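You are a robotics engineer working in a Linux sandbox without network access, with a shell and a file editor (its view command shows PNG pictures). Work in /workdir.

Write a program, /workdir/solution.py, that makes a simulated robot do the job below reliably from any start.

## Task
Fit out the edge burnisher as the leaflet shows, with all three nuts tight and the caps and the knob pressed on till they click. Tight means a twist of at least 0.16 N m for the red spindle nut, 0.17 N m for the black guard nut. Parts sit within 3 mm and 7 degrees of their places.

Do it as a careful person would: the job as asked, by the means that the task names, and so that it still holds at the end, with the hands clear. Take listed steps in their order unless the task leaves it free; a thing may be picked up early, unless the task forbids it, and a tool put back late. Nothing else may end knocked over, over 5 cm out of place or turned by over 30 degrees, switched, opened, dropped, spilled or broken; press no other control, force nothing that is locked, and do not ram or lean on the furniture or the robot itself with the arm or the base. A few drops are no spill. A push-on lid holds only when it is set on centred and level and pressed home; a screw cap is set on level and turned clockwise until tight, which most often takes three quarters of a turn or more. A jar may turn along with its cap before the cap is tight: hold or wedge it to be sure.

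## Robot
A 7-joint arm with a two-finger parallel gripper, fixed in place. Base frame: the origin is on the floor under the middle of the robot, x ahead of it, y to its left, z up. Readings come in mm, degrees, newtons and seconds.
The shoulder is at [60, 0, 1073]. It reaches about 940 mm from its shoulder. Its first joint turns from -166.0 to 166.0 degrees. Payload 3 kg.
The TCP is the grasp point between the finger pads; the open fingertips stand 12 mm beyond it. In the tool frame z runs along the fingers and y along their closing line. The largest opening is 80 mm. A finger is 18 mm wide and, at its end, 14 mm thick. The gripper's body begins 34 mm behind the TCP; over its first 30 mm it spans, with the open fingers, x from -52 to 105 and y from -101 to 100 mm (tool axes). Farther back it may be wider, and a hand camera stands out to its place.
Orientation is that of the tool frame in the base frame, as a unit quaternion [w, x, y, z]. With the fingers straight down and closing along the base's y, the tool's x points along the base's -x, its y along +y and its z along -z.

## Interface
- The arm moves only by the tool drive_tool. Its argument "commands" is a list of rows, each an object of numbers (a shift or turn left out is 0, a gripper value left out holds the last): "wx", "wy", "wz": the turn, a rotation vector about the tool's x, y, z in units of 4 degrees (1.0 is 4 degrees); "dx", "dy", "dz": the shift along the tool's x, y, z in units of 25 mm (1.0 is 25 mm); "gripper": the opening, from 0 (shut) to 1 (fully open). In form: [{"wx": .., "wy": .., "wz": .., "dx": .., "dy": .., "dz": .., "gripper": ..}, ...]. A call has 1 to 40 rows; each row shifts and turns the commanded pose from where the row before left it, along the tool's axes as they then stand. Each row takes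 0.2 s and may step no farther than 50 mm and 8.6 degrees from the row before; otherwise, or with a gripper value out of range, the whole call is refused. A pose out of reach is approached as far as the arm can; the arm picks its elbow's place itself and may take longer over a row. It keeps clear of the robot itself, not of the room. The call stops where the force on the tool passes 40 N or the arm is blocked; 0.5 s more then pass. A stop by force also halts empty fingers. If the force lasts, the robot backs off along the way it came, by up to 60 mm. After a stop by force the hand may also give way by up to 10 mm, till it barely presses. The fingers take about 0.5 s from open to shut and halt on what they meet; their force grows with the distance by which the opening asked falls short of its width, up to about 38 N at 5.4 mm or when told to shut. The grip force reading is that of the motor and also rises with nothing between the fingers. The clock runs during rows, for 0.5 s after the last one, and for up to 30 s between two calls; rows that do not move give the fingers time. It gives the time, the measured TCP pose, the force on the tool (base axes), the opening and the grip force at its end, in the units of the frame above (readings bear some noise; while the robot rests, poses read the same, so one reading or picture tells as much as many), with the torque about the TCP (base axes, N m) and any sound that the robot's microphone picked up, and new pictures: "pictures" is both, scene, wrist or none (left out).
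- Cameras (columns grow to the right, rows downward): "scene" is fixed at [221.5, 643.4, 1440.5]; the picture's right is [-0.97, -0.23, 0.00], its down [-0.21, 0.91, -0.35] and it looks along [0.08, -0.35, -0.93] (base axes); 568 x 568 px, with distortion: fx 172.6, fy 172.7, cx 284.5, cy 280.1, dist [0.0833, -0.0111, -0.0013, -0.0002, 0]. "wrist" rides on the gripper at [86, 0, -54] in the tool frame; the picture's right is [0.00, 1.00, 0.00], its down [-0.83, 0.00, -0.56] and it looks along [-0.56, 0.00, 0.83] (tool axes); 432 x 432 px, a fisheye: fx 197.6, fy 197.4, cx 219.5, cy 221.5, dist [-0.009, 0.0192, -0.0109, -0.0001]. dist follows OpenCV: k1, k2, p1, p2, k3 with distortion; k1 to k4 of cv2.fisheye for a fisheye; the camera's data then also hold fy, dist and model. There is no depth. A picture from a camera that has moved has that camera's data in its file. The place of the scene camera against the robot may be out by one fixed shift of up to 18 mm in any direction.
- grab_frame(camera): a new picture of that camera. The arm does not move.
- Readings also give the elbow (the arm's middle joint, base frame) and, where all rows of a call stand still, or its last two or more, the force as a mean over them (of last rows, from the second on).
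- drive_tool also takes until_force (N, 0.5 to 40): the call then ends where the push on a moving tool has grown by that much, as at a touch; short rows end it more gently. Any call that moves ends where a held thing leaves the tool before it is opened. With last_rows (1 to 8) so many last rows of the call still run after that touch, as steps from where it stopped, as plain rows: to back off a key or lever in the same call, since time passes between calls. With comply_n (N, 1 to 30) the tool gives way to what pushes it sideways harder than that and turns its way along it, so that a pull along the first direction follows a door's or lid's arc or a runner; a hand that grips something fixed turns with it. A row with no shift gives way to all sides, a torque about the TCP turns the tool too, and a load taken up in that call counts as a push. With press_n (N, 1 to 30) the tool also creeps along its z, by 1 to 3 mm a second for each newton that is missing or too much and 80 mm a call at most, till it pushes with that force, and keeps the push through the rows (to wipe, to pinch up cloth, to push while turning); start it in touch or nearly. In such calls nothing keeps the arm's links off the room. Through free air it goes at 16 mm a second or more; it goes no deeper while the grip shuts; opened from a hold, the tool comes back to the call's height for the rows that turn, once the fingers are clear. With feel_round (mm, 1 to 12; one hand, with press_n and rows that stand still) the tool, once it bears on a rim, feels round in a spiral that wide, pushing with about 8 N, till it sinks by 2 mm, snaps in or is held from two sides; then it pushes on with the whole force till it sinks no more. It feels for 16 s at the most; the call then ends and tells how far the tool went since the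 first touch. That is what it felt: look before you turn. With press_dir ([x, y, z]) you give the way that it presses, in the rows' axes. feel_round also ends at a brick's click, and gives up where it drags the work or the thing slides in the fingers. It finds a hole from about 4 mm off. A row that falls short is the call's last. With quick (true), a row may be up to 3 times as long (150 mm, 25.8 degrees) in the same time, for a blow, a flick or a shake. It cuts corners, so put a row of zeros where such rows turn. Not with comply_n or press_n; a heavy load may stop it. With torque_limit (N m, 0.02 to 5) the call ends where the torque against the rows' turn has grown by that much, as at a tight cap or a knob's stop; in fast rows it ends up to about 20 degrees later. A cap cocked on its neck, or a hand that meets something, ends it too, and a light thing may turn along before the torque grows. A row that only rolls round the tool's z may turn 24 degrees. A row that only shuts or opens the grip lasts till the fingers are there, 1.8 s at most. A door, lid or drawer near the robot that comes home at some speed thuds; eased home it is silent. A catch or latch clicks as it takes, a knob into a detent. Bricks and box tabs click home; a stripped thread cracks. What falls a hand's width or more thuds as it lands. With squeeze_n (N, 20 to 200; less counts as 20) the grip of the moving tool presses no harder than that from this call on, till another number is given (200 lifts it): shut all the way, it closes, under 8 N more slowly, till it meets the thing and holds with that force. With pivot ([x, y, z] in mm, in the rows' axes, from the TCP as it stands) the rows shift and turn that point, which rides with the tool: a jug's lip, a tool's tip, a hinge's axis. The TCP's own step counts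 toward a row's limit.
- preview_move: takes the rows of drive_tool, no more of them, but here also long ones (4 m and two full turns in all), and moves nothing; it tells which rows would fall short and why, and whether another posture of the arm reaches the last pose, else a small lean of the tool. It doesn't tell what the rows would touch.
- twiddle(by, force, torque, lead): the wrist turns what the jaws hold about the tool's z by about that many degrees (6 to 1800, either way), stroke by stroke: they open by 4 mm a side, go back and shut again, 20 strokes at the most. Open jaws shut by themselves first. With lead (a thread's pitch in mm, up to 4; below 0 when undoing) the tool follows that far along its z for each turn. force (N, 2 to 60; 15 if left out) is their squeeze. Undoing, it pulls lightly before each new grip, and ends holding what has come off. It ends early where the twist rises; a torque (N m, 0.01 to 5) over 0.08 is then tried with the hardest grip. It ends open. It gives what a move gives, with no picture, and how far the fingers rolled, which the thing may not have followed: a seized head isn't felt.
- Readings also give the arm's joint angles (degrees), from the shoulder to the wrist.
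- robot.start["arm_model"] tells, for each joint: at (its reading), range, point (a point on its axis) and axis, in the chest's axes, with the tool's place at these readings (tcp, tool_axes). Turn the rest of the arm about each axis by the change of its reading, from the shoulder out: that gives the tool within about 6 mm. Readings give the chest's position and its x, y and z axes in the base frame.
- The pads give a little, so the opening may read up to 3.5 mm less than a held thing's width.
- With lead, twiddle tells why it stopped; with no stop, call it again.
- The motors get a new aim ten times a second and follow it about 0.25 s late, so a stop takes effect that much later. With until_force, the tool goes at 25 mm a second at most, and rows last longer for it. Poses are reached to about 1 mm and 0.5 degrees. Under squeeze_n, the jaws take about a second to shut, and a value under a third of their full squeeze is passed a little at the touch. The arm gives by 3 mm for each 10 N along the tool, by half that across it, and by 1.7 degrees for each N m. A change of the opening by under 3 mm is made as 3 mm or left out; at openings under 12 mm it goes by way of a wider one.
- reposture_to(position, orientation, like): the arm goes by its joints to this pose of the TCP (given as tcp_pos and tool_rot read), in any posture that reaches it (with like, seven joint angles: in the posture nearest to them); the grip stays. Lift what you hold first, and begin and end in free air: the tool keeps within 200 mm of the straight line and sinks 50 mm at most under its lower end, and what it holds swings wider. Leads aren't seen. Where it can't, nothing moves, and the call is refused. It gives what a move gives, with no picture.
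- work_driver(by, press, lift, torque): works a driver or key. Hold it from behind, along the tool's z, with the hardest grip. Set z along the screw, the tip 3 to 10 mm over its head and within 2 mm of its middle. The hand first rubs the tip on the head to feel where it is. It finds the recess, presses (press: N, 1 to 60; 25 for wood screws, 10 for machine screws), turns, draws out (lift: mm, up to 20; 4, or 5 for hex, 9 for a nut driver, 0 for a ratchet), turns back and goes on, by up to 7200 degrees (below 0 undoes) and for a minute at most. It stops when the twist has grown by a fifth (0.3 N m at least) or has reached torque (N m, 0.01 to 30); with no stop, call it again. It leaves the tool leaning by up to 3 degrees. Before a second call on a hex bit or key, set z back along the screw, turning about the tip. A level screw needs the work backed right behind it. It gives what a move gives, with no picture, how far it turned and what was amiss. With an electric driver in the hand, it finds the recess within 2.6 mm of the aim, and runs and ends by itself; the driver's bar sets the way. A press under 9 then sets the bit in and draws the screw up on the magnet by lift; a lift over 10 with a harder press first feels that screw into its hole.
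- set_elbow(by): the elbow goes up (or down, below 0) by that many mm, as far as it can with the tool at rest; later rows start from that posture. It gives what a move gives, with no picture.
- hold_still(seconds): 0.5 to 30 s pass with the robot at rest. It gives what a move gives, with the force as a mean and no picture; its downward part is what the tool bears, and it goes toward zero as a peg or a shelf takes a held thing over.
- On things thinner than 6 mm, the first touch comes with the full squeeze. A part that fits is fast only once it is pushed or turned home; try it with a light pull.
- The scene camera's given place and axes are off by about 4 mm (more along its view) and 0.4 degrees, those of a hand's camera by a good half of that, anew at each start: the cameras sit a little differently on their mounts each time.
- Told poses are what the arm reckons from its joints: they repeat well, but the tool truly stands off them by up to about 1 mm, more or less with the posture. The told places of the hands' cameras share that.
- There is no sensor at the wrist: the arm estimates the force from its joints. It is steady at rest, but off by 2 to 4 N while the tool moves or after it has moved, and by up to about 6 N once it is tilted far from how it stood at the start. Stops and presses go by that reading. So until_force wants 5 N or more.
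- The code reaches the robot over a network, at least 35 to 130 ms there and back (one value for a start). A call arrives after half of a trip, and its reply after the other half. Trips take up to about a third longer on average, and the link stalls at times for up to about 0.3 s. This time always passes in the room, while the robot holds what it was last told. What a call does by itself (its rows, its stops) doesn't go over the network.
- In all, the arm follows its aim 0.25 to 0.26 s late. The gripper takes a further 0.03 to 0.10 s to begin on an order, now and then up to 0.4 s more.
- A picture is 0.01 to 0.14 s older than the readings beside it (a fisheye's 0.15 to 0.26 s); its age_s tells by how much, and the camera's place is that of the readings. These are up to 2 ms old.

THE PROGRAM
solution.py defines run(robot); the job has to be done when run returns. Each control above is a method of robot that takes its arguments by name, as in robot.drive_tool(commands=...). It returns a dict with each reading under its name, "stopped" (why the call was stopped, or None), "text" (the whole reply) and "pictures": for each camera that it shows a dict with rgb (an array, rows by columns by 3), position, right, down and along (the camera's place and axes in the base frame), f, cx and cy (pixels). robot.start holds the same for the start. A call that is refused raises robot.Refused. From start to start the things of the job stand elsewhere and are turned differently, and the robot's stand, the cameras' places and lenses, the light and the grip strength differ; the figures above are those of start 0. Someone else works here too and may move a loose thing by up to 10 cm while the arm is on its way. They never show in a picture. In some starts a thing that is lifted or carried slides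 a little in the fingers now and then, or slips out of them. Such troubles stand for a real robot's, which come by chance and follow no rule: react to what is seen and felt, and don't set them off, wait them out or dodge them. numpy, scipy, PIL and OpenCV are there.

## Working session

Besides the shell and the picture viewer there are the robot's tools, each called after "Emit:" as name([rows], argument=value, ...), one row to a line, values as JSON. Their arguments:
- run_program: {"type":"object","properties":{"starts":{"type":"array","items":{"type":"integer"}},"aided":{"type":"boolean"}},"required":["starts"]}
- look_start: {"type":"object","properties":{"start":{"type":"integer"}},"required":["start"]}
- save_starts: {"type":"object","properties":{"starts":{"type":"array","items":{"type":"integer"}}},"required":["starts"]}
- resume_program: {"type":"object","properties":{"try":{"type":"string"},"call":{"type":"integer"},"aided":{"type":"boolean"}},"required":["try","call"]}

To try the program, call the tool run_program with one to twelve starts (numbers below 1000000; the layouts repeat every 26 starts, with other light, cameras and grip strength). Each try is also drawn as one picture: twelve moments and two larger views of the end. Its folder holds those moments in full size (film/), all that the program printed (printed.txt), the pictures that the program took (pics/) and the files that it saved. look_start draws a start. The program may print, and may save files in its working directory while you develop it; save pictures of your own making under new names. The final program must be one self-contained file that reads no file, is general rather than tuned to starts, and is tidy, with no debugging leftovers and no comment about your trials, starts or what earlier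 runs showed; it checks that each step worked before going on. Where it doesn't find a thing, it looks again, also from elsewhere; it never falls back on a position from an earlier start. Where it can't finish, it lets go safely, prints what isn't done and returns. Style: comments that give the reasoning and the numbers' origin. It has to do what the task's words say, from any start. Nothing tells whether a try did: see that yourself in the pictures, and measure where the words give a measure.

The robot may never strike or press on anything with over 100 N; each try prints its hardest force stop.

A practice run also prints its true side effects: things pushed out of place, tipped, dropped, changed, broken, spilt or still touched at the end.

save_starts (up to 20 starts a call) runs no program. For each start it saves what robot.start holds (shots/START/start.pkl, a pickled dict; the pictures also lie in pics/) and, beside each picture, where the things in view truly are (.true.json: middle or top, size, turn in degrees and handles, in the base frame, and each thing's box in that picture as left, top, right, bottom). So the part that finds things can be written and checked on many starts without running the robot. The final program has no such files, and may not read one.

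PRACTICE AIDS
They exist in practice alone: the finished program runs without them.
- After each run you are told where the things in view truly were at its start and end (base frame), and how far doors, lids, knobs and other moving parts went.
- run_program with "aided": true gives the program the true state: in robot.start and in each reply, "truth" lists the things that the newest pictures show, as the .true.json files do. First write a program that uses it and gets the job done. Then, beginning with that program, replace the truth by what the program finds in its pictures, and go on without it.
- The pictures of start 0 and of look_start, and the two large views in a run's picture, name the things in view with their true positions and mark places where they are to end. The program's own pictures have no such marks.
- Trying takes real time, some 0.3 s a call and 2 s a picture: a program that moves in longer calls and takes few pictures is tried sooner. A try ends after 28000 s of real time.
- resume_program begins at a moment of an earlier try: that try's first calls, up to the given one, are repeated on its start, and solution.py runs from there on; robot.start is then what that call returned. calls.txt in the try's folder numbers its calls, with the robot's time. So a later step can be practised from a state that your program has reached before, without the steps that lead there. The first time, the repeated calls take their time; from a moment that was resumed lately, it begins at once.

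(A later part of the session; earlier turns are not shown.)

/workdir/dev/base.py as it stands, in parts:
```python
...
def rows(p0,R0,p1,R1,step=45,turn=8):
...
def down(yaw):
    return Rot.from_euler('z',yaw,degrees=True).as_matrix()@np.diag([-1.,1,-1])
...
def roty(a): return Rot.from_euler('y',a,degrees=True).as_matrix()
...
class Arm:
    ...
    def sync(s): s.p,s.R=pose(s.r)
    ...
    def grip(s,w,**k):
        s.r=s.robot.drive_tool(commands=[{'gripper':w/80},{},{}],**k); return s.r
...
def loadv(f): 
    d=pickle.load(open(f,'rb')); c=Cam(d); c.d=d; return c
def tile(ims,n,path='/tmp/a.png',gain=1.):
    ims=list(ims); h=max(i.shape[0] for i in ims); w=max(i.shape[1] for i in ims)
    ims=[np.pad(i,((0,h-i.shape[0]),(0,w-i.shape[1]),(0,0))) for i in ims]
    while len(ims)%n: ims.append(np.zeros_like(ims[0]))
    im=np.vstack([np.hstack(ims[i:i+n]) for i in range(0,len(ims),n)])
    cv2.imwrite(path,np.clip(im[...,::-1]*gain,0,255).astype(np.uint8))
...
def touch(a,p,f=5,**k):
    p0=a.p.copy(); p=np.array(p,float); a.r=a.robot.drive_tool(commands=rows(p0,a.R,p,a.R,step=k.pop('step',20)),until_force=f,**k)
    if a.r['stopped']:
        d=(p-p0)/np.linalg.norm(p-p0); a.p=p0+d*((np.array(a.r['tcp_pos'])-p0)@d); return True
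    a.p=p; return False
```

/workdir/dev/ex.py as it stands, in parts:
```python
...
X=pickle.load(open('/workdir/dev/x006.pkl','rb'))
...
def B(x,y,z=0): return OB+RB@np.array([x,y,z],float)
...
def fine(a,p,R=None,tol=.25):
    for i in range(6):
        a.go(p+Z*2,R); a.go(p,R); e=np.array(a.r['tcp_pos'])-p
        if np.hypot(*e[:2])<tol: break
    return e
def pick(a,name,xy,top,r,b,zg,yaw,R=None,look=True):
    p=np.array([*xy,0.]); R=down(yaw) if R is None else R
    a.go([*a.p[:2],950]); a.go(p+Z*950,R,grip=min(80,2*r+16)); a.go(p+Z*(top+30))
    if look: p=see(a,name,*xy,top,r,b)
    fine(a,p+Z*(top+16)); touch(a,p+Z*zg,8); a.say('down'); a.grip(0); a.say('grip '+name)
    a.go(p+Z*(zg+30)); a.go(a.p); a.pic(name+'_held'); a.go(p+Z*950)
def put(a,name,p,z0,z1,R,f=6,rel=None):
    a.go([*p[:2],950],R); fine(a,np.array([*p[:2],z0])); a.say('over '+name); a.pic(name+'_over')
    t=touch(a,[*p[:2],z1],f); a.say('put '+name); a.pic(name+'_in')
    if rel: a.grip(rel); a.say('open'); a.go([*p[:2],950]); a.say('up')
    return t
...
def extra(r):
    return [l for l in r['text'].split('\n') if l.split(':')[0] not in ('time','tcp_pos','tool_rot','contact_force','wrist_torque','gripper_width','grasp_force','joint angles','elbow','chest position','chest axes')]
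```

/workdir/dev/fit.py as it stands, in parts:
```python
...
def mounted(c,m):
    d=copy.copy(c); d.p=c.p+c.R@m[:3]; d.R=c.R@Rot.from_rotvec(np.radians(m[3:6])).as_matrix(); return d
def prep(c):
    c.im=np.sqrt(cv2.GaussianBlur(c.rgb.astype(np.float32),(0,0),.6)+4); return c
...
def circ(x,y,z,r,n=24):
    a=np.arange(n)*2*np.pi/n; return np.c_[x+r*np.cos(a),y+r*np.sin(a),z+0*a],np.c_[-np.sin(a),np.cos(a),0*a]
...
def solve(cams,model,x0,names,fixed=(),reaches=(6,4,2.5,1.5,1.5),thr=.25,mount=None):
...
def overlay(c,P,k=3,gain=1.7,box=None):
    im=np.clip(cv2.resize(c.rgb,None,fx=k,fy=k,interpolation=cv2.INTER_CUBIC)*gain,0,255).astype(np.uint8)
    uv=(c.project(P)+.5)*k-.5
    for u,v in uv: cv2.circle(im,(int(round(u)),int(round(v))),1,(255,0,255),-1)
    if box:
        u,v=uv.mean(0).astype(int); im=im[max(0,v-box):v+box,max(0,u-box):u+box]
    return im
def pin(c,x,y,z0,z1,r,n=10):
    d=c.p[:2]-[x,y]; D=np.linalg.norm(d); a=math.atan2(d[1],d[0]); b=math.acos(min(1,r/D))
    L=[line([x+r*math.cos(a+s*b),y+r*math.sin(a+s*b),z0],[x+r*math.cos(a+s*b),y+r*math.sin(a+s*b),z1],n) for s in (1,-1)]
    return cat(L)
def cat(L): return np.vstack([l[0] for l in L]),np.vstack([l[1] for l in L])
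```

View /tmp/a.png

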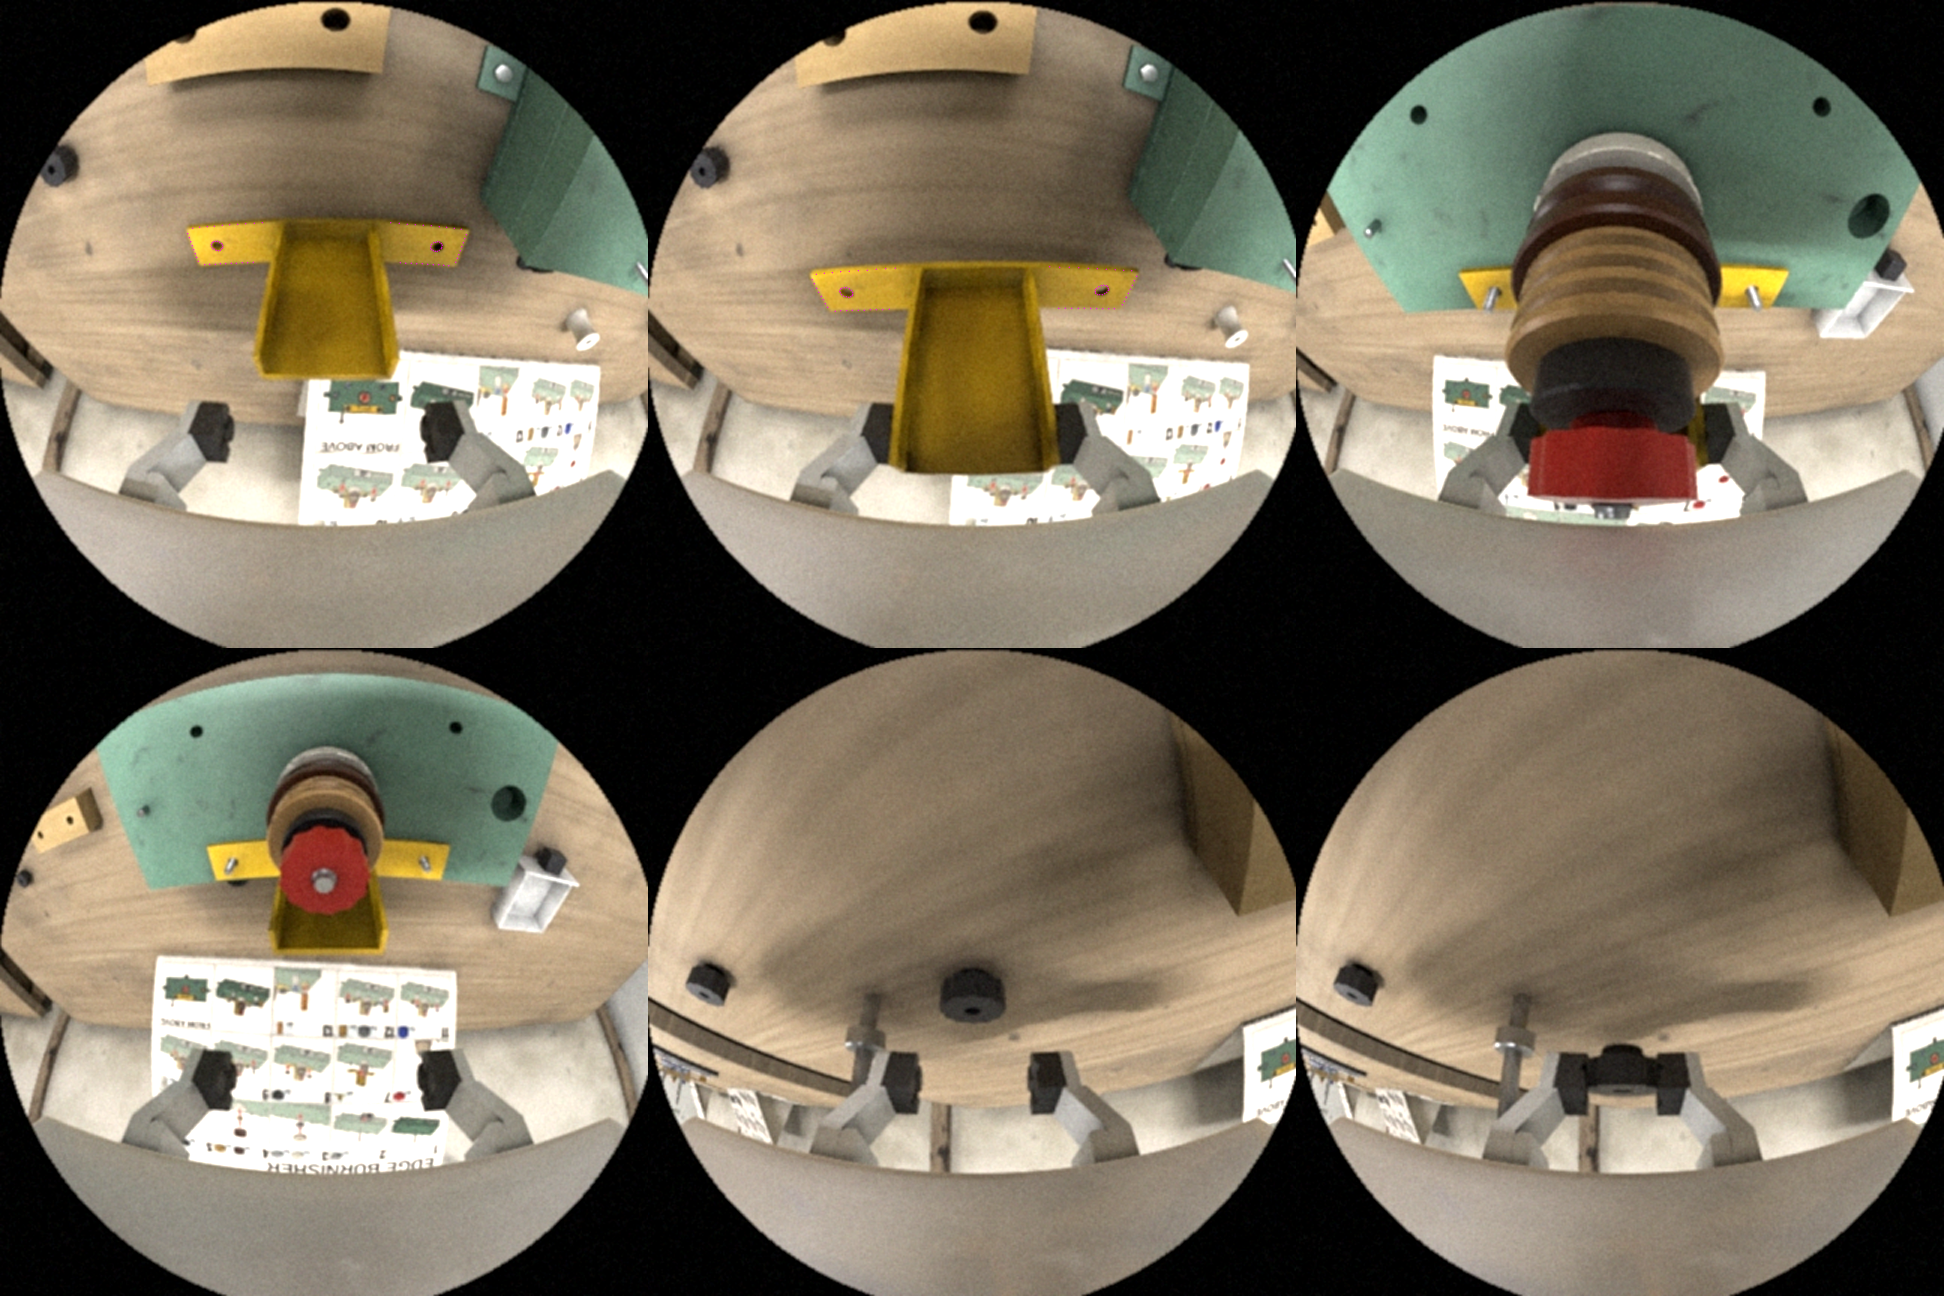

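```bash
cd /workdir; cat > solution.py <<'E'
import sys; sys.path.insert(0,'/workdir/dev')
from ex import *
def run(robot):
    a=Arm(robot); L=roty(-25); S=B(68,52.4); A=X['a']
    a.R=down(14)@L
    a.go([700,330,1000]); a.go(S+Z*200,down(110)@L); a.go(S+Z*200,down(A+205)@L); a.go(S+Z*100); a.say(); print(a.r['joint angles'])
    touch(a,S+Z*45,8); fine(a,S+Z*40); a.go(a.p); a.pic('over')
    touch(a,S+Z*15,5); a.say('put'); a.pic('in'); p=a.p.copy()
    a.go(p,down(A+160)@L); a.say('turn'); a.grip(34)
    for i in range(30):
        a.go(p,down(A+250)@L); a.grip(0); w=a.r['gripper_width']; m0=a.r['wrist_torque'][2]
        a.r=robot.drive_tool(commands=rows(p,a.R,p,down(A+160)@L)+[{},{}]); a.R=down(A+160)@L
        print(i,a.r['time'],a.r['tcp_pos'],a.r['contact_force'],w,a.r['gripper_width'],m0,a.r['wrist_torque'],a.r['joint angles'][6],extra(a.r)[2:])
        if a.r['stopped']: break
        tight=a.r['wrist_torque'][2]-m0>.25
        a.grip(34)
        if i%3==0 or tight:
            c=a.pic('s'); print([ (t['centre'],t['yaw'],t['tilt']) for t in robot.grab_frame(camera='wrist').get('truth',[]) if 'guard nut' in t['name'] and t['centre'][2]>800])
        if tight: break
    a.go(S+Z*160)
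E
```

```text
(no output)
```

Emit:
resume_program(try="013_start0", call=338, aided=true)

```text
start 0: the program ran to its end; ended at 597 s after 86 calls; force stops 0; side effects: none; picture: runs/014_start0/film.png
truly, at the start (base frame, mm): steel drive collar middle [521.0, 209.0, 745.0], turned -31.0 degrees; white felt wheel middle [315.0, 477.0, 748.0], turned 31.0 degrees; brass wheel spacer middle [150.0, 783.0, 745.0], turned -28.0 degrees; dark wide-groove wheel middle [400.0, 409.0, 751.0], turned 95.0 degrees; pale three-groove wheel middle [213.0, 500.0, 751.0], turned -117.0 degrees; black top flange middle [380.0, 313.0, 744.0], turned 64.0 degrees; grey dust pan middle [442.0, 687.0, 757.0], turned -47.0 degrees; yellow guard middle [776.0, 376.0, 786.0], turned -41.0 degrees; steel guide axle middle [867.0, 169.0, 773.0], turned -64.0 degrees; white guide spool middle [634.0, 589.0, 756.0], turned -153.0 degrees; steel guide axle middle [642.0, 18.0, 773.0], turned -50.0 degrees; white guide spool middle [595.0, 252.0, 756.0], turned -173.0 degrees; brass wax socket middle [708.0, 20.0, 758.0], turned 76.0 degrees; orange wax stick middle [672.0, 188.0, 766.0], turned 105.0 degrees; red spindle nut middle [300.0, 573.0, 747.0], turned 13.0 degrees; black guard nut middle [864.0, 77.0, 747.0], turned -113.0 degrees
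truly, at the end (base frame, mm): white felt wheel middle [532.0, 462.0, 818.0], turned 23.0 degrees; dark wide-groove wheel middle [533.0, 462.0, 847.0], turned 90.0 degrees; pale three-groove wheel middle [533.0, 462.0, 869.0], turned -115.0 degrees; black top flange middle [532.0, 461.0, 884.0], turned 66.0 degrees; grey dust pan middle [442.0, 687.0, 757.0], turned -47.0 degrees; yellow guard middle [568.0, 498.0, 846.0], turned -45.0 degrees; white guide spool middle [634.0, 589.0, 756.0], turned -153.0 degrees; steel guide axle middle [642.0, 18.0, 773.0], turned -50.0 degrees; white guide spool middle [595.0, 252.0, 756.0], turned -173.0 degrees; brass wax socket middle [708.0, 20.0, 758.0], turned 76.0 degrees; orange wax stick middle [672.0, 188.0, 766.0], turned 105.0 degrees; red spindle nut middle [532.0, 462.0, 897.0], turned 18.0 degrees; blue axle cap middle [410.0, 276.0, 746.0], turned 175.0 degrees; black guard nut middle [864.0, 77.0, 747.0], turned -113.0 degrees; black guard nut middle [616.0, 449.0, 814.0], turned -18.0 degrees; grey speed knob middle [473.0, 318.0, 748.0], turned -159.0 degrees
 455.7 [616.8, 448.8, 901.3] F [-0.7, 0.3, 0.3] M [-0.2, -0.13, -0.08] w 24.1 38.0  {}
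[14.5, 55.4, 31.4, 65.2, -4.6, 78.2, -121.5]
put 470.2 [615.5, 449.0, 825.1] F [2.3, 2.6, -2.4] M [-0.2, -0.01, 0.0] w 23.9 38.4 stopped in row 2: the force on the tool changed by as much a {}
turn 472.0 [615.8, 449.2, 825.2] F [-0.3, 0.2, -4.4] M [-0.21, 0.07, 0.02] w 23.9 37.5  {}
0 482.1 [615.7, 449.4, 826.3] [-0.1, 3.7, -0.7] 23.9 23.9 -0.12 [-0.16, 0.12, 0.01] -89.7 []
[([616.0, 449.0, 817.0], -10.0, 0)]
1 491.8 [615.8, 449.4, 826.0] [-0.2, 1.4, 0.6] 23.9 23.9 0.07 [-0.09, 0.19, -0.09] -90.0 []
2 501.0 [615.6, 449.7, 826.8] [0.3, 3.2, 0.2] 23.9 23.9 0.03 [-0.05, 0.2, -0.09] -90.9 []
3 510.2 [615.7, 449.4, 826.3] [0.1, 3.1, 0.3] 23.9 23.9 -0.08 [-0.25, 0.11, 0.04] -90.0 []
[([616.0, 449.0, 816.0], 79.0, 0)]
4 519.6 [615.5, 449.6, 826.2] [2.8, 4.2, 1.1] 23.9 23.9 -0.01 [-0.26, 0.29, 0.0] -88.7 []
5 529.3 [615.7, 449.7, 826.9] [1.0, 2.4, 0.3] 23.9 23.8 -0.14 [-0.13, 0.25, 0.0] -93.5 []
6 538.3 [615.8, 449.4, 826.3] [-1.8, 2.5, -0.6] 23.8 23.8 -0.15 [-0.28, 0.02, -0.11] -92.1 []
[([616.0, 449.0, 816.0], 167.0, 0)]
7 547.8 [616.1, 448.9, 827.0] [-0.9, -0.7, 1.3] 23.8 23.8 -0.15 [-0.06, -0.22, -0.01] -90.8 []
8 557.1 [615.6, 449.4, 826.9] [0.6, 2.9, 1.6] 23.8 23.8 -0.07 [-0.19, 0.34, 0.05] -89.8 []
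9 566.3 [615.9, 449.3, 827.0] [2.1, 1.0, -0.3] 23.8 23.6 0.05 [-0.15, 0.11, 0.0] -90.1 []
[([616.0, 449.0, 815.0], -106.0, 0)]
10 575.7 [615.7, 449.4, 826.1] [-0.1, 4.3, 0.0] 23.6 23.6 0.01 [-0.2, -0.16, -0.1] -89.3 []
11 585.1 [615.5, 449.8, 826.7] [0.6, 3.4, 0.4] 23.6 23.6 -0.13 [-0.3, 0.09, 0.01] -90.1 []
12 594.1 [615.7, 449.4, 826.3] [0.7, 2.5, -0.6] 23.6 23.6 -0.15 [-0.11, -0.01, 0.13] -89.3 []
[([616.0, 449.0, 814.0], -18.0, 0)]
```

```bash
cd /workdir; tail -3 runs/014_start0/calls.txt; cat > solution.py <<'E'
import sys; sys.path.insert(0,'/workdir/dev')
from ex import *
def run(robot):
    a=Arm(robot); L=roty(-25); S=B(68,52.4); A=X['a']; p=S+Z*20
    n=0
    for i in range(22):
        a.go(p,down(A+250)@L); a.grip(0); w=a.r['gripper_width']; m0=a.r['wrist_torque'][2]; out=[]
        for k in ((205,160) if i<10 else (235,220,205,190,175,160)):
            a.go(p,down(A+k)@L); out.append((a.r['wrist_torque'][2],a.r['gripper_width']))
            if extra(a.r)[2:]: print(extra(a.r))
        print(i,a.r['time'],a.r['tcp_pos'],a.r['contact_force'],w,m0,out)
        a.grip(34)
        if i>8: print([ (t['centre'],t['yaw'],t['tilt']) for t in robot.grab_frame(camera='wrist').get('truth',[]) if 'guard nut' in t['name'] and t['centre'][2]>800])
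        n+=max(o[0] for o in out)>.3
        if n>=3: break
    a.go(S+Z*160)
E
```

```text
422 595.5 s grab_frame
423 595.6 s grab_frame
424 596.8 s drive_tool
```

Emit:
resume_program(try="014_start0", call=423, aided=true)

```text
start 0: the program ran to its end; ended at 727 s after 82 calls; force stops 0; side effects: none; picture: runs/015_start0/film.png
truly, at the start (base frame, mm): steel drive collar middle [521.0, 209.0, 745.0], turned -31.0 degrees; white felt wheel middle [315.0, 477.0, 748.0], turned 31.0 degrees; brass wheel spacer middle [150.0, 783.0, 745.0], turned -28.0 degrees; dark wide-groove wheel middle [400.0, 409.0, 751.0], turned 95.0 degrees; pale three-groove wheel middle [213.0, 500.0, 751.0], turned -117.0 degrees; black top flange middle [380.0, 313.0, 744.0], turned 64.0 degrees; grey dust pan middle [442.0, 687.0, 757.0], turned -47.0 degrees; yellow guard middle [776.0, 376.0, 786.0], turned -41.0 degrees; steel guide axle middle [867.0, 169.0, 773.0], turned -64.0 degrees; white guide spool middle [634.0, 589.0, 756.0], turned -153.0 degrees; steel guide axle middle [642.0, 18.0, 773.0], turned -50.0 degrees; white guide spool middle [595.0, 252.0, 756.0], turned -173.0 degrees; brass wax socket middle [708.0, 20.0, 758.0], turned 76.0 degrees; orange wax stick middle [672.0, 188.0, 766.0], turned 105.0 degrees; red spindle nut middle [300.0, 573.0, 747.0], turned 13.0 degrees; black guard nut middle [864.0, 77.0, 747.0], turned -113.0 degrees
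truly, at the end (base frame, mm): white felt wheel middle [532.0, 462.0, 818.0], turned 23.0 degrees; dark wide-groove wheel middle [533.0, 462.0, 847.0], turned 90.0 degrees; pale three-groove wheel middle [533.0, 462.0, 869.0], turned -115.0 degrees; black top flange middle [532.0, 461.0, 884.0], turned 66.0 degrees; grey dust pan middle [442.0, 687.0, 757.0], turned -47.0 degrees; yellow guard middle [568.0, 498.0, 846.0], turned -45.0 degrees; white guide spool middle [634.0, 589.0, 756.0], turned -153.0 degrees; steel guide axle middle [642.0, 18.0, 773.0], turned -50.0 degrees; white guide spool middle [595.0, 252.0, 756.0], turned -173.0 degrees; brass wax socket middle [708.0, 20.0, 758.0], turned 76.0 degrees; orange wax stick middle [672.0, 188.0, 766.0], turned 105.0 degrees; red spindle nut middle [532.0, 462.0, 897.0], turned 18.0 degrees; blue axle cap middle [410.0, 276.0, 746.0], turned 175.0 degrees; black guard nut middle [864.0, 77.0, 747.0], turned -113.0 degrees; black guard nut middle [616.0, 449.0, 811.0], turned 86.0 degrees; grey speed knob middle [473.0, 318.0, 748.0], turned -159.0 degrees
0 603.9 [615.7, 449.8, 820.2] [-1.5, 3.3, -0.7] 23.6 -0.05 [(0.1, 23.6), (-0.15, 23.6)]
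1 613.3 [615.4, 449.9, 820.2] [1.6, 2.7, 0.4] 23.6 -0.19 [(-0.04, 23.6), (0.11, 23.8)]
2 622.8 [615.5, 450.0, 820.7] [2.2, 3.1, 1.3] 23.6 -0.06 [(-0.07, 23.6), (0.14, 23.6)]
3 632.0 [615.5, 450.3, 820.1] [-1.7, 3.9, 0.2] 23.6 -0.05 [(-0.04, 23.6), (0.02, 23.6)]
4 641.2 [615.6, 449.8, 820.4] [0.8, 4.8, 0.4] 23.6 0.02 [(0.01, 23.6), (0.02, 23.6)]
5 650.7 [615.4, 450.2, 820.0] [0.8, 4.5, 0.8] 23.6 -0.09 [(-0.11, 23.6), (0.03, 23.6)]
6 660.0 [615.4, 450.0, 820.0] [0.1, 2.5, -0.5] 23.6 -0.06 [(0.01, 23.6), (0.14, 23.6)]
7 669.4 [615.4, 450.2, 820.0] [0.6, 4.9, 1.5] 23.6 -0.12 [(0.04, 23.6), (-0.05, 23.6)]
8 678.8 [615.6, 450.2, 820.1] [-1.1, 3.5, -0.6] 23.6 -0.04 [(-0.11, 23.6), (-0.02, 23.6)]
9 688.4 [615.7, 449.8, 819.9] [2.3, 4.2, 1.4] 23.6 -0.03 [(0.0, 23.6), (0.12, 23.6)]
[([616.0, 449.0, 812.0], 160.0, 0)]
10 700.5 [616.1, 448.7, 820.4] [1.2, 0.2, 0.2] 23.6 -0.07 [(-0.23, 23.6), (-0.13, 23.6), (0.05, 23.6), (0.1, 23.6), (0.38, 23.9), (0.12, 23.9)]
[([616.0, 449.0, 811.0], 91.0, 0)]
11 712.2 [616.0, 449.0, 820.0] [2.9, 0.9, -0.6] 23.9 -0.18 [(0.48, 23.8), (0.2, 23.9), (0.38, 23.6), (0.16, 23.9), (0.58, 23.6), (0.23, 24.1)]
[([616.0, 449.0, 811.0], 88.0, 0)]
12 724.1 [615.7, 449.3, 820.5] [3.6, 2.1, -0.7] 24.1 -0.23 [(0.45, 23.6), (0.33, 24.1), (0.3, 23.6), (0.18, 24.1), (0.39, 23.6), (0.33, 24.1)]
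[([616.0, 449.0, 811.0], 86.0, 0)]
```

```bash
cd /workdir; tail -1 runs/015_start0/calls.txt; ls -l --time-style=full-iso runs/015_start0 | head; cat > solution.py <<'E'
import sys; sys.path.insert(0,'/workdir/dev')
from ex import *
def press(a,p,z,f):
    touch(a,[*p[:2],z],f); a.say('press%d'%f); e=extra(a.r)[2:]
    if e: print([x[:90] for x in e])
def run(robot):
    a=Arm(robot); A=X['a']; a.go([*a.p[:2],990]); a.go([600,300,990],down(103)); a.go([600,100,980],down(20))
    # axle
    p=np.array([642,18,0.]); a.go(p+Z*950,down(0),grip=30); a.go(p+Z*830); a.go(a.p); c=prep(a.pic('axle'))
    def model(v,c): return cat([pin(c,v['x'],v['y'],768,803,v['r']),pin(c,v['x'],v['y'],742,752,v['r2'],4),circ(v['x'],v['y'],v['h'],v['R']),circ(v['x'],v['y'],807,v['r'],12)])
    v=solve([c],model,dict(x=642,y=18,r=3.3,r2=3.3,R=9,h=763,**M),['x','y','r','r2','R','h'],reaches=(3,2,1.5),thr=.15)
    cv2.imwrite('g0.png',overlay(mounted(c,m),model(v,mounted(c,m))[0],5,box=300)[...,::-1])
    p=np.array([v['x'],v['y'],0]); fine(a,p+Z*795); a.grip(0); a.say('axle'); a.go(p+Z*830); a.go(a.p); a.pic('axle_held'); a.go(p+Z*990)
    H=B(75,-45); a.go([*H[:2],990],down(103)); put(a,'axle',H,862,830,down(103),rel=30)
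    pick(a,'spool',(595,252),772,13.1,3.8,767,40); put(a,'spool',H,882,825,down(103),rel=44)
    pick(a,'cap',(410,276),753,6.5,0,753.5,40); put(a,'cap',H,868,840,down(103))
    for f in (8,12,16,20): press(a,H,835,f); a.sync(); a.go(a.p+Z*.01)
    a.grip(36); a.go([*H[:2],950]); a.pic('cap_done')
    K=B(124,-1); pick(a,'knob',(473,318),757,12.1,0,754,60); put(a,'knob',K,832,805,down(135))
    for f in (8,12,16): press(a,K,800,f); a.sync()
    a.grip(44); a.go([*K[:2],950]); a.pic('knob_done')
    S=B(-124,-1); a.go([600,200,990],down(40)); pick(a,'socket',(708,20),776,14,10.9,768,0); a.go([*a.p[:2],990]); a.go([*S[:2],990],down(-45)); put(a,'socket',S,836,800,down(-45),rel=46)
    a.go([*a.p[:2],990]); a.go([672,188,990],down(0)); robot.drive_tool(commands=[{}],squeeze_n=20)
    pick(a,'wax',(672,188),792,10.5,0,784,0); a.go([*a.p[:2],990]); a.go([*S[:2],990],down(-45)); put(a,'wax',S,885,820,down(-45),rel=40)
    a.pic('done')
E
```

```text
505 726.9 s drive_tool
total 1036
-rw-r--r-- 1 agent agent   11386 1970-01-01 00:00:00.000000000 +0000 calls.txt
drwxr-xr-x 2 agent agent    4096 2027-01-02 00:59:09.329875206 +0000 film
-rw-r--r-- 1 agent agent 1030842 1970-01-01 00:00:00.000000000 +0000 film.png
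drwxr-xr-x 2 agent agent    4096 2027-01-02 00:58:53.620801280 +0000 pics
-rw-r--r-- 1 agent agent    1442 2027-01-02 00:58:53.653874545 +0000 printed.txt
-rw-r--r-- 1 agent agent     823 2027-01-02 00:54:54.789062454 +0000 solution.py
```

Emit:
resume_program(try="015_start0", call=505)

```text
start 0: the program ran to its end; ended at 976 s after 270 calls; force stops 0; side effects: none; picture: runs/016_start0/film.png
truly, at the start (base frame, mm): steel drive collar middle [521.0, 209.0, 745.0], turned -31.0 degrees; white felt wheel middle [315.0, 477.0, 748.0], turned 31.0 degrees; brass wheel spacer middle [150.0, 783.0, 745.0], turned -28.0 degrees; dark wide-groove wheel middle [400.0, 409.0, 751.0], turned 95.0 degrees; pale three-groove wheel middle [213.0, 500.0, 751.0], turned -117.0 degrees; black top flange middle [380.0, 313.0, 744.0], turned 64.0 degrees; grey dust pan middle [442.0, 687.0, 757.0], turned -47.0 degrees; yellow guard middle [776.0, 376.0, 786.0], turned -41.0 degrees; steel guide axle middle [867.0, 169.0, 773.0], turned -64.0 degrees; white guide spool middle [634.0, 589.0, 756.0], turned -153.0 degrees; steel guide axle middle [642.0, 18.0, 773.0], turned -50.0 degrees; white guide spool middle [595.0, 252.0, 756.0], turned -173.0 degrees; brass wax socket middle [708.0, 20.0, 758.0], turned 76.0 degrees; orange wax stick middle [672.0, 188.0, 766.0], turned 105.0 degrees; red spindle nut middle [300.0, 573.0, 747.0], turned 13.0 degrees; black guard nut middle [864.0, 77.0, 747.0], turned -113.0 degrees
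truly, at the end (base frame, mm): white felt wheel middle [532.0, 462.0, 818.0], turned 23.0 degrees; dark wide-groove wheel middle [533.0, 462.0, 847.0], turned 90.0 degrees; pale three-groove wheel middle [533.0, 462.0, 869.0], turned -115.0 degrees; black top flange middle [532.0, 461.0, 884.0], turned 66.0 degrees; grey dust pan middle [442.0, 687.0, 757.0], turned -47.0 degrees; yellow guard middle [568.0, 498.0, 846.0], turned -45.0 degrees; steel guide axle middle [867.0, 169.0, 773.0], turned -64.0 degrees; white guide spool middle [634.0, 589.0, 756.0], turned -153.0 degrees; white guide spool middle [553.0, 376.0, 824.0], turned -112.0 degrees; brass wax socket middle [443.0, 547.0, 798.0], turned 30.0 degrees; orange wax stick middle [443.0, 547.0, 810.0], turned 62.0 degrees; red spindle nut middle [532.0, 462.0, 897.0], turned 18.0 degrees; blue axle cap middle [553.0, 376.0, 848.0], turned -129.0 degrees; black guard nut middle [864.0, 77.0, 747.0], turned -113.0 degrees; leaflet middle [796.0, 670.0, 873.0], turned -51.0 degrees
859.7] F [0.3, -1.0, 3.2] M [-0.01, 0.04, -0.07] w 14.8 37.7 stopped in row 2: the force on the tool changed by as much a {}
press20 847.6 [553.8, 375.4, 860.1] F [-0.5, 0.1, 1.9] M [-0.07, -0.05, -0.02] w 14.8 37.9 stopped in row 2: the force on the tool changed by as much a {}
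n 35 mad 0.272 {'x': 473.22, 'y': 317.35}
down 865.9 [471.9, 315.6, 753.1] F [0.3, 1.1, 1.1] M [-0.23, 0.08, 0.12] w 39.8 0.1  {}
grip knob 867.3 [472.0, 315.6, 753.1] F [0.3, 1.2, 1.1] M [-0.23, 0.09, 0.14] w 26.6 37.8  {}
over knob 882.5 [617.0, 370.4, 830.6] F [0.5, 1.0, 1.0] M [-0.21, -0.01, 0.15] w 26.6 37.5  {}
put knob 883.8 [616.3, 370.4, 823.1] F [-0.4, 0.4, 1.3] M [-0.01, 0.01, 0.16] w 26.6 37.8 stopped in row 2: the force on the tool changed by as much a {}
press8 884.9 [616.7, 370.6, 823.0] F [0.4, -0.2, 0.5] M [0.0, 0.06, 0.1] w 26.6 38.3 stopped in row 1: the force on the tool changed by as much a {}
press12 886.0 [617.1, 370.8, 822.8] F [0.4, 0.5, -0.1] M [-0.12, 0.15, 0.04] w 26.6 38.1 stopped in row 1: the force on the tool changed by as much a {}
press16 887.2 [617.3, 371.1, 822.7] F [1.1, 0.3, 1.7] M [0.0, 0.1, -0.01] w 26.6 37.7 stopped in row 2: the force on the tool changed by as much a {}
n 57 mad 0.257 {'x': 707.47, 'y': 19.69}
down 908.0 [705.7, 18.6, 767.6] F [0.3, 1.1, 0.6] M [-0.04, 0.06, 0.16] w 43.7 0.0  {}
grip socket 909.4 [705.7, 18.6, 767.6] F [0.4, 0.8, 0.7] M [-0.04, 0.1, 0.12] w 27.4 37.8  {}
over socket 928.2 [441.9, 546.7, 835.3] F [1.2, 1.2, 0.1] M [-0.19, 0.1, 0.04] w 27.4 37.8  {}
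put socket 929.8 [441.3, 547.7, 824.2] F [1.1, 4.2, 1.0] M [-0.13, 0.11, -0.01] w 27.4 38.2 stopped in row 2: the force on the tool changed by as much a {}
open 931.2 [441.7, 546.6, 823.2] F [0.3, 2.1, 0.8] M [-0.2, 0.1, -0.05] w 46.3 0.0  {}
up 932.3 [441.6, 546.3, 948.8] F [1.4, 2.1, 1.7] M [-0.15, 0.12, 0.0] w 46.3 0.1  {}
n 45 mad 0.147 {'x': 670.99, 'y': 187.2}
down 951.0 [670.0, 185.6, 782.9] F [-1.0, 2.6, 1.5] M [-0.27, -0.12, 0.06] w 37.3 0.0  {}
grip wax 952.8 [669.7, 186.0, 782.7] F [-0.7, 1.8, 0.8] M [-0.18, -0.14, 0.08] w 20.5 19.2  {}
over wax 970.9 [442.2, 546.8, 883.6] F [-0.9, 0.8, 0.6] M [-0.16, -0.07, 0.03] w 20.5 19.3  {}
put wax 973.1 [442.1, 547.6, 857.0] F [2.0, 1.6, 0.1] M [-0.17, 0.25, -0.08] w 20.5 18.8 stopped in row 3: the force on the tool changed by as much a {}
open 974.5 [442.1, 546.4, 856.8] F [1.5, 1.6, 0.0] M [-0.16, 0.26, 0.04] w 39.6 0.1  {}
up 975.7 [442.0, 546.3, 949.5] F [1.7, -0.2, -1.8] M [0.02, 0.17, -0.08] w 39.6 0.2  {}
```

```bash
cd /workdir; cut -c1-190 runs/016_start0/printed.txt | head -48; ls -l --time-style=full-iso runs/016_start0 | awk '{print $7,$9}' | head -40; python3 - <<'E'
import sys; sys.path.insert(0,'dev')
from base import *
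import glob
fs=sorted(glob.glob('runs/016_start0/v*.pkl'))
tile([loadv(f).rgb for f in fs[:20]],5,gain=1.5)
E
```

```text
n 57 mad 0.199 {'x': 641.01, 'y': 17.39, 'r': 4.11, 'r2': 3.14, 'R': 8.87, 'h': 767.14}
axle 748.0 [641.8, 17.4, 796.5] F [1.7, 0.9, 0.9] M [-0.13, 0.11, -0.02] w 7.9 38.3  {}
over axle 765.9 [553.1, 374.4, 862.4] F [0.8, 1.3, -0.1] M [-0.22, 0.08, -0.03] w 7.9 37.7  {}
put axle 767.9 [552.8, 375.0, 837.1] F [0.6, 2.0, 1.8] M [-0.23, -0.02, 0.22] w 7.9 37.8 stopped in row 2: the force on the tool changed by as much a {}
open 769.3 [552.8, 375.0, 837.1] F [0.7, 2.1, 1.5] M [-0.21, -0.05, 0.2] w 29.9 0.1  {}
up 770.5 [553.3, 375.0, 950.3] F [0.0, 0.6, -0.1] M [-0.03, 0.04, 0.03] w 29.9 0.0  {}
n 70 mad 0.354 {'x': 595.0, 'y': 251.06}
down 786.1 [595.7, 250.4, 767.6] F [1.2, 1.7, 0.6] M [-0.11, 0.09, 0.04] w 41.9 0.1  {}
grip spool 787.5 [595.6, 250.4, 767.7] F [1.4, 1.8, 0.6] M [-0.1, 0.12, 0.03] w 24.3 38.0  {}
over spool 802.1 [552.9, 374.1, 881.8] F [0.7, 0.6, 0.0] M [-0.07, 0.0, 0.1] w 24.3 37.9  {}
put spool 805.0 [553.3, 374.4, 835.6] F [1.9, 0.0, 0.8] M [-0.04, 0.18, 0.04] w 24.3 38.2 stopped in row 3: the force on the tool changed by as much a {}
open 806.5 [553.3, 374.4, 835.6] F [1.6, -0.3, 0.0] M [-0.1, 0.13, 0.04] w 44.3 0.1  {}
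up 807.7 [552.7, 375.1, 949.2] F [1.5, 1.3, -1.1] M [-0.12, 0.14, -0.01] w 44.3 0.0  {}
n 24 mad 0.165 {'x': 408.37, 'y': 274.34}
down 823.2 [408.7, 273.7, 753.1] F [0.4, 1.7, 2.0] M [-0.18, 0.0, 0.15] w 29.3 0.0  {}
grip cap 824.6 [408.7, 273.7, 753.1] F [0.2, 1.9, 2.2] M [-0.17, -0.02, 0.15] w 14.8 38.1  {}
over cap 839.2 [552.6, 374.8, 867.9] F [1.5, 1.4, -0.4] M [-0.22, 0.16, -0.07] w 14.8 38.4  {}
put cap 840.5 [553.1, 374.7, 860.0] F [-0.4, 2.5, 1.0] M [-0.19, -0.01, 0.19] w 14.8 38.7 stopped in row 2: the force on the tool changed by as much a {}
press8 841.6 [553.2, 374.8, 860.0] F [0.5, 1.9, 0.6] M [-0.13, 0.05, 0.04] w 14.8 37.7 stopped in row 1: the force on the tool changed by as much a {}
press12 843.5 [552.8, 374.8, 859.9] F [0.8, 0.9, 2.6] M [-0.09, 0.06, -0.05] w 14.8 37.5 stopped in row 2: the force on the tool changed by as much a {}
press16 845.5 [553.6, 375.1, 859.7] F [0.3, -1.0, 3.2] M [-0.01, 0.04, -0.07] w 14.8 37.7 stopped in row 2: the force on the tool changed by as much a {}
press20 847.6 [553.8, 375.4, 860.1] F [-0.5, 0.1, 1.9] M [-0.07, -0.05, -0.02] w 14.8 37.9 stopped in row 2: the force on the tool changed by as much a {}
n 35 mad 0.272 {'x': 473.22, 'y': 317.35}
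down 865.9 [471.9, 315.6, 753.1] F [0.3, 1.1, 1.1] M [-0.23, 0.08, 0.12] w 39.8 0.1  {}
grip knob 867.3 [472.0, 315.6, 753.1] F [0.3, 1.2, 1.1] M [-0.23, 0.09, 0.14] w 26.6 37.8  {}
over knob 882.5 [617.0, 370.4, 830.6] F [0.5, 1.0, 1.0] M [-0.21, -0.01, 0.15] w 26.6 37.5  {}
put knob 883.8 [616.3, 370.4, 823.1] F [-0.4, 0.4, 1.3] M [-0.01, 0.01, 0.16] w 26.6 37.8 stopped in row 2: the force on the tool changed by as much a {}
press8 884.9 [616.7, 370.6, 823.0] F [0.4, -0.2, 0.5] M [0.0, 0.06, 0.1] w 26.6 38.3 stopped in row 1: the force on the tool changed by as much a {}
press12 886.0 [617.1, 370.8, 822.8] F [0.4, 0.5, -0.1] M [-0.12, 0.15, 0.04] w 26.6 38.1 stopped in row 1: the force on the tool changed by as much a {}
press16 887.2 [617.3, 371.1, 822.7] F [1.1, 0.3, 1.7] M [0.0, 0.1, -0.01] w 26.6 37.7 stopped in row 2: the force on the tool changed by as much a {}
n 57 mad 0.257 {'x': 707.47, 'y': 19.69}
down 908.0 [705.7, 18.6, 767.6] F [0.3, 1.1, 0.6] M [-0.04, 0.06, 0.16] w 43.7 0.0  {}
grip socket 909.4 [705.7, 18.6, 767.6] F [0.4, 0.8, 0.7] M [-0.04, 0.1, 0.12] w 27.4 37.8  {}
over socket 928.2 [441.9, 546.7, 835.3] F [1.2, 1.2, 0.1] M [-0.19, 0.1, 0.04] w 27.4 37.8  {}
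put socket 929.8 [441.3, 547.7, 824.2] F [1.1, 4.2, 1.0] M [-0.13, 0.11, -0.01] w 27.4 38.2 stopped in row 2: the force on the tool changed by as much a {}
open 931.2 [441.7, 546.6, 823.2] F [0.3, 2.1, 0.8] M [-0.2, 0.1, -0.05] w 46.3 0.0  {}
up 932.3 [441.6, 546.3, 948.8] F [1.4, 2.1, 1.7] M [-0.15, 0.12, 0.0] w 46.3 0.1  {}
n 45 mad 0.147 {'x': 670.99, 'y': 187.2}
down 951.0 [670.0, 185.6, 782.9] F [-1.0, 2.6, 1.5] M [-0.27, -0.12, 0.06] w 37.3 0.0  {}
grip wax 952.8 [669.7, 186.0, 782.7] F [-0.7, 1.8, 0.8] M [-0.18, -0.14, 0.08] w 20.5 19.2  {}
over wax 970.9 [442.2, 546.8, 883.6] F [-0.9, 0.8, 0.6] M [-0.16, -0.07, 0.03] w 20.5 19.3  {}
put wax 973.1 [442.1, 547.6, 857.0] F [2.0, 1.6, 0.1] M [-0.17, 0.25, -0.08] w 20.5 18.8 stopped in row 3: the force on the tool changed by as much a {}
open 974.5 [442.1, 546.4, 856.8] F [1.5, 1.6, 0.0] M [-0.16, 0.26, 0.04] w 39.6 0.1  {}
up 975.7 [442.0, 546.3, 949.5] F [1.7, -0.2, -1.8] M [0.02, 0.17, -0.08] w 39.6 0.2  {}
 
00:00:00.000000000 calls.txt
01:05:29.561891243 film
00:00:00.000000000 film.png
01:02:16.409883097 g0.png
01:05:13.537899828 pics
01:05:13.021890546 printed.txt
01:00:11.103099939 solution.py
01:02:15.865864907 v000_axle.pkl
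01:02:23.904975287 v001_axle_held.pkl
01:02:36.548927320 v002_axle_over.pkl
01:02:38.743820140 v003_axle_in.pkl
01:02:42.894803979 v004_spool.pkl
01:02:51.156128288 v005_spool_held.pkl
01:03:05.853142700 v006_spool_over.pkl
01:03:10.423067379 v007_spool_in.pkl
01:03:14.318927826 v008_cap.pkl
01:03:22.474686049 v009_cap_held.pkl
01:03:34.465030285 v010_cap_over.pkl
01:03:36.725886484 v011_cap_in.pkl
01:03:48.212102488 v012_cap_done.pkl
01:03:50.938223728 v013_knob.pkl
01:03:58.821887416 v014_knob_held.pkl
01:04:12.571730381 v015_knob_over.pkl
01:04:14.292161232 v016_knob_in.pkl
01:04:19.504607420 v017_knob_done.pkl
01:04:23.044641442 v018_socket.pkl
01:04:30.830295111 v019_socket_held.pkl
01:04:44.894950851 v020_socket_over.pkl
01:04:46.843869535 v021_socket_in.pkl
01:04:51.543346976 v022_wax.pkl
01:04:58.545889935 v023_wax_held.pkl
01:05:09.908281601 v024_wax_over.pkl
01:05:11.805890495 v025_wax_in.pkl
01:05:13.560632094 v026_done.pkl
```

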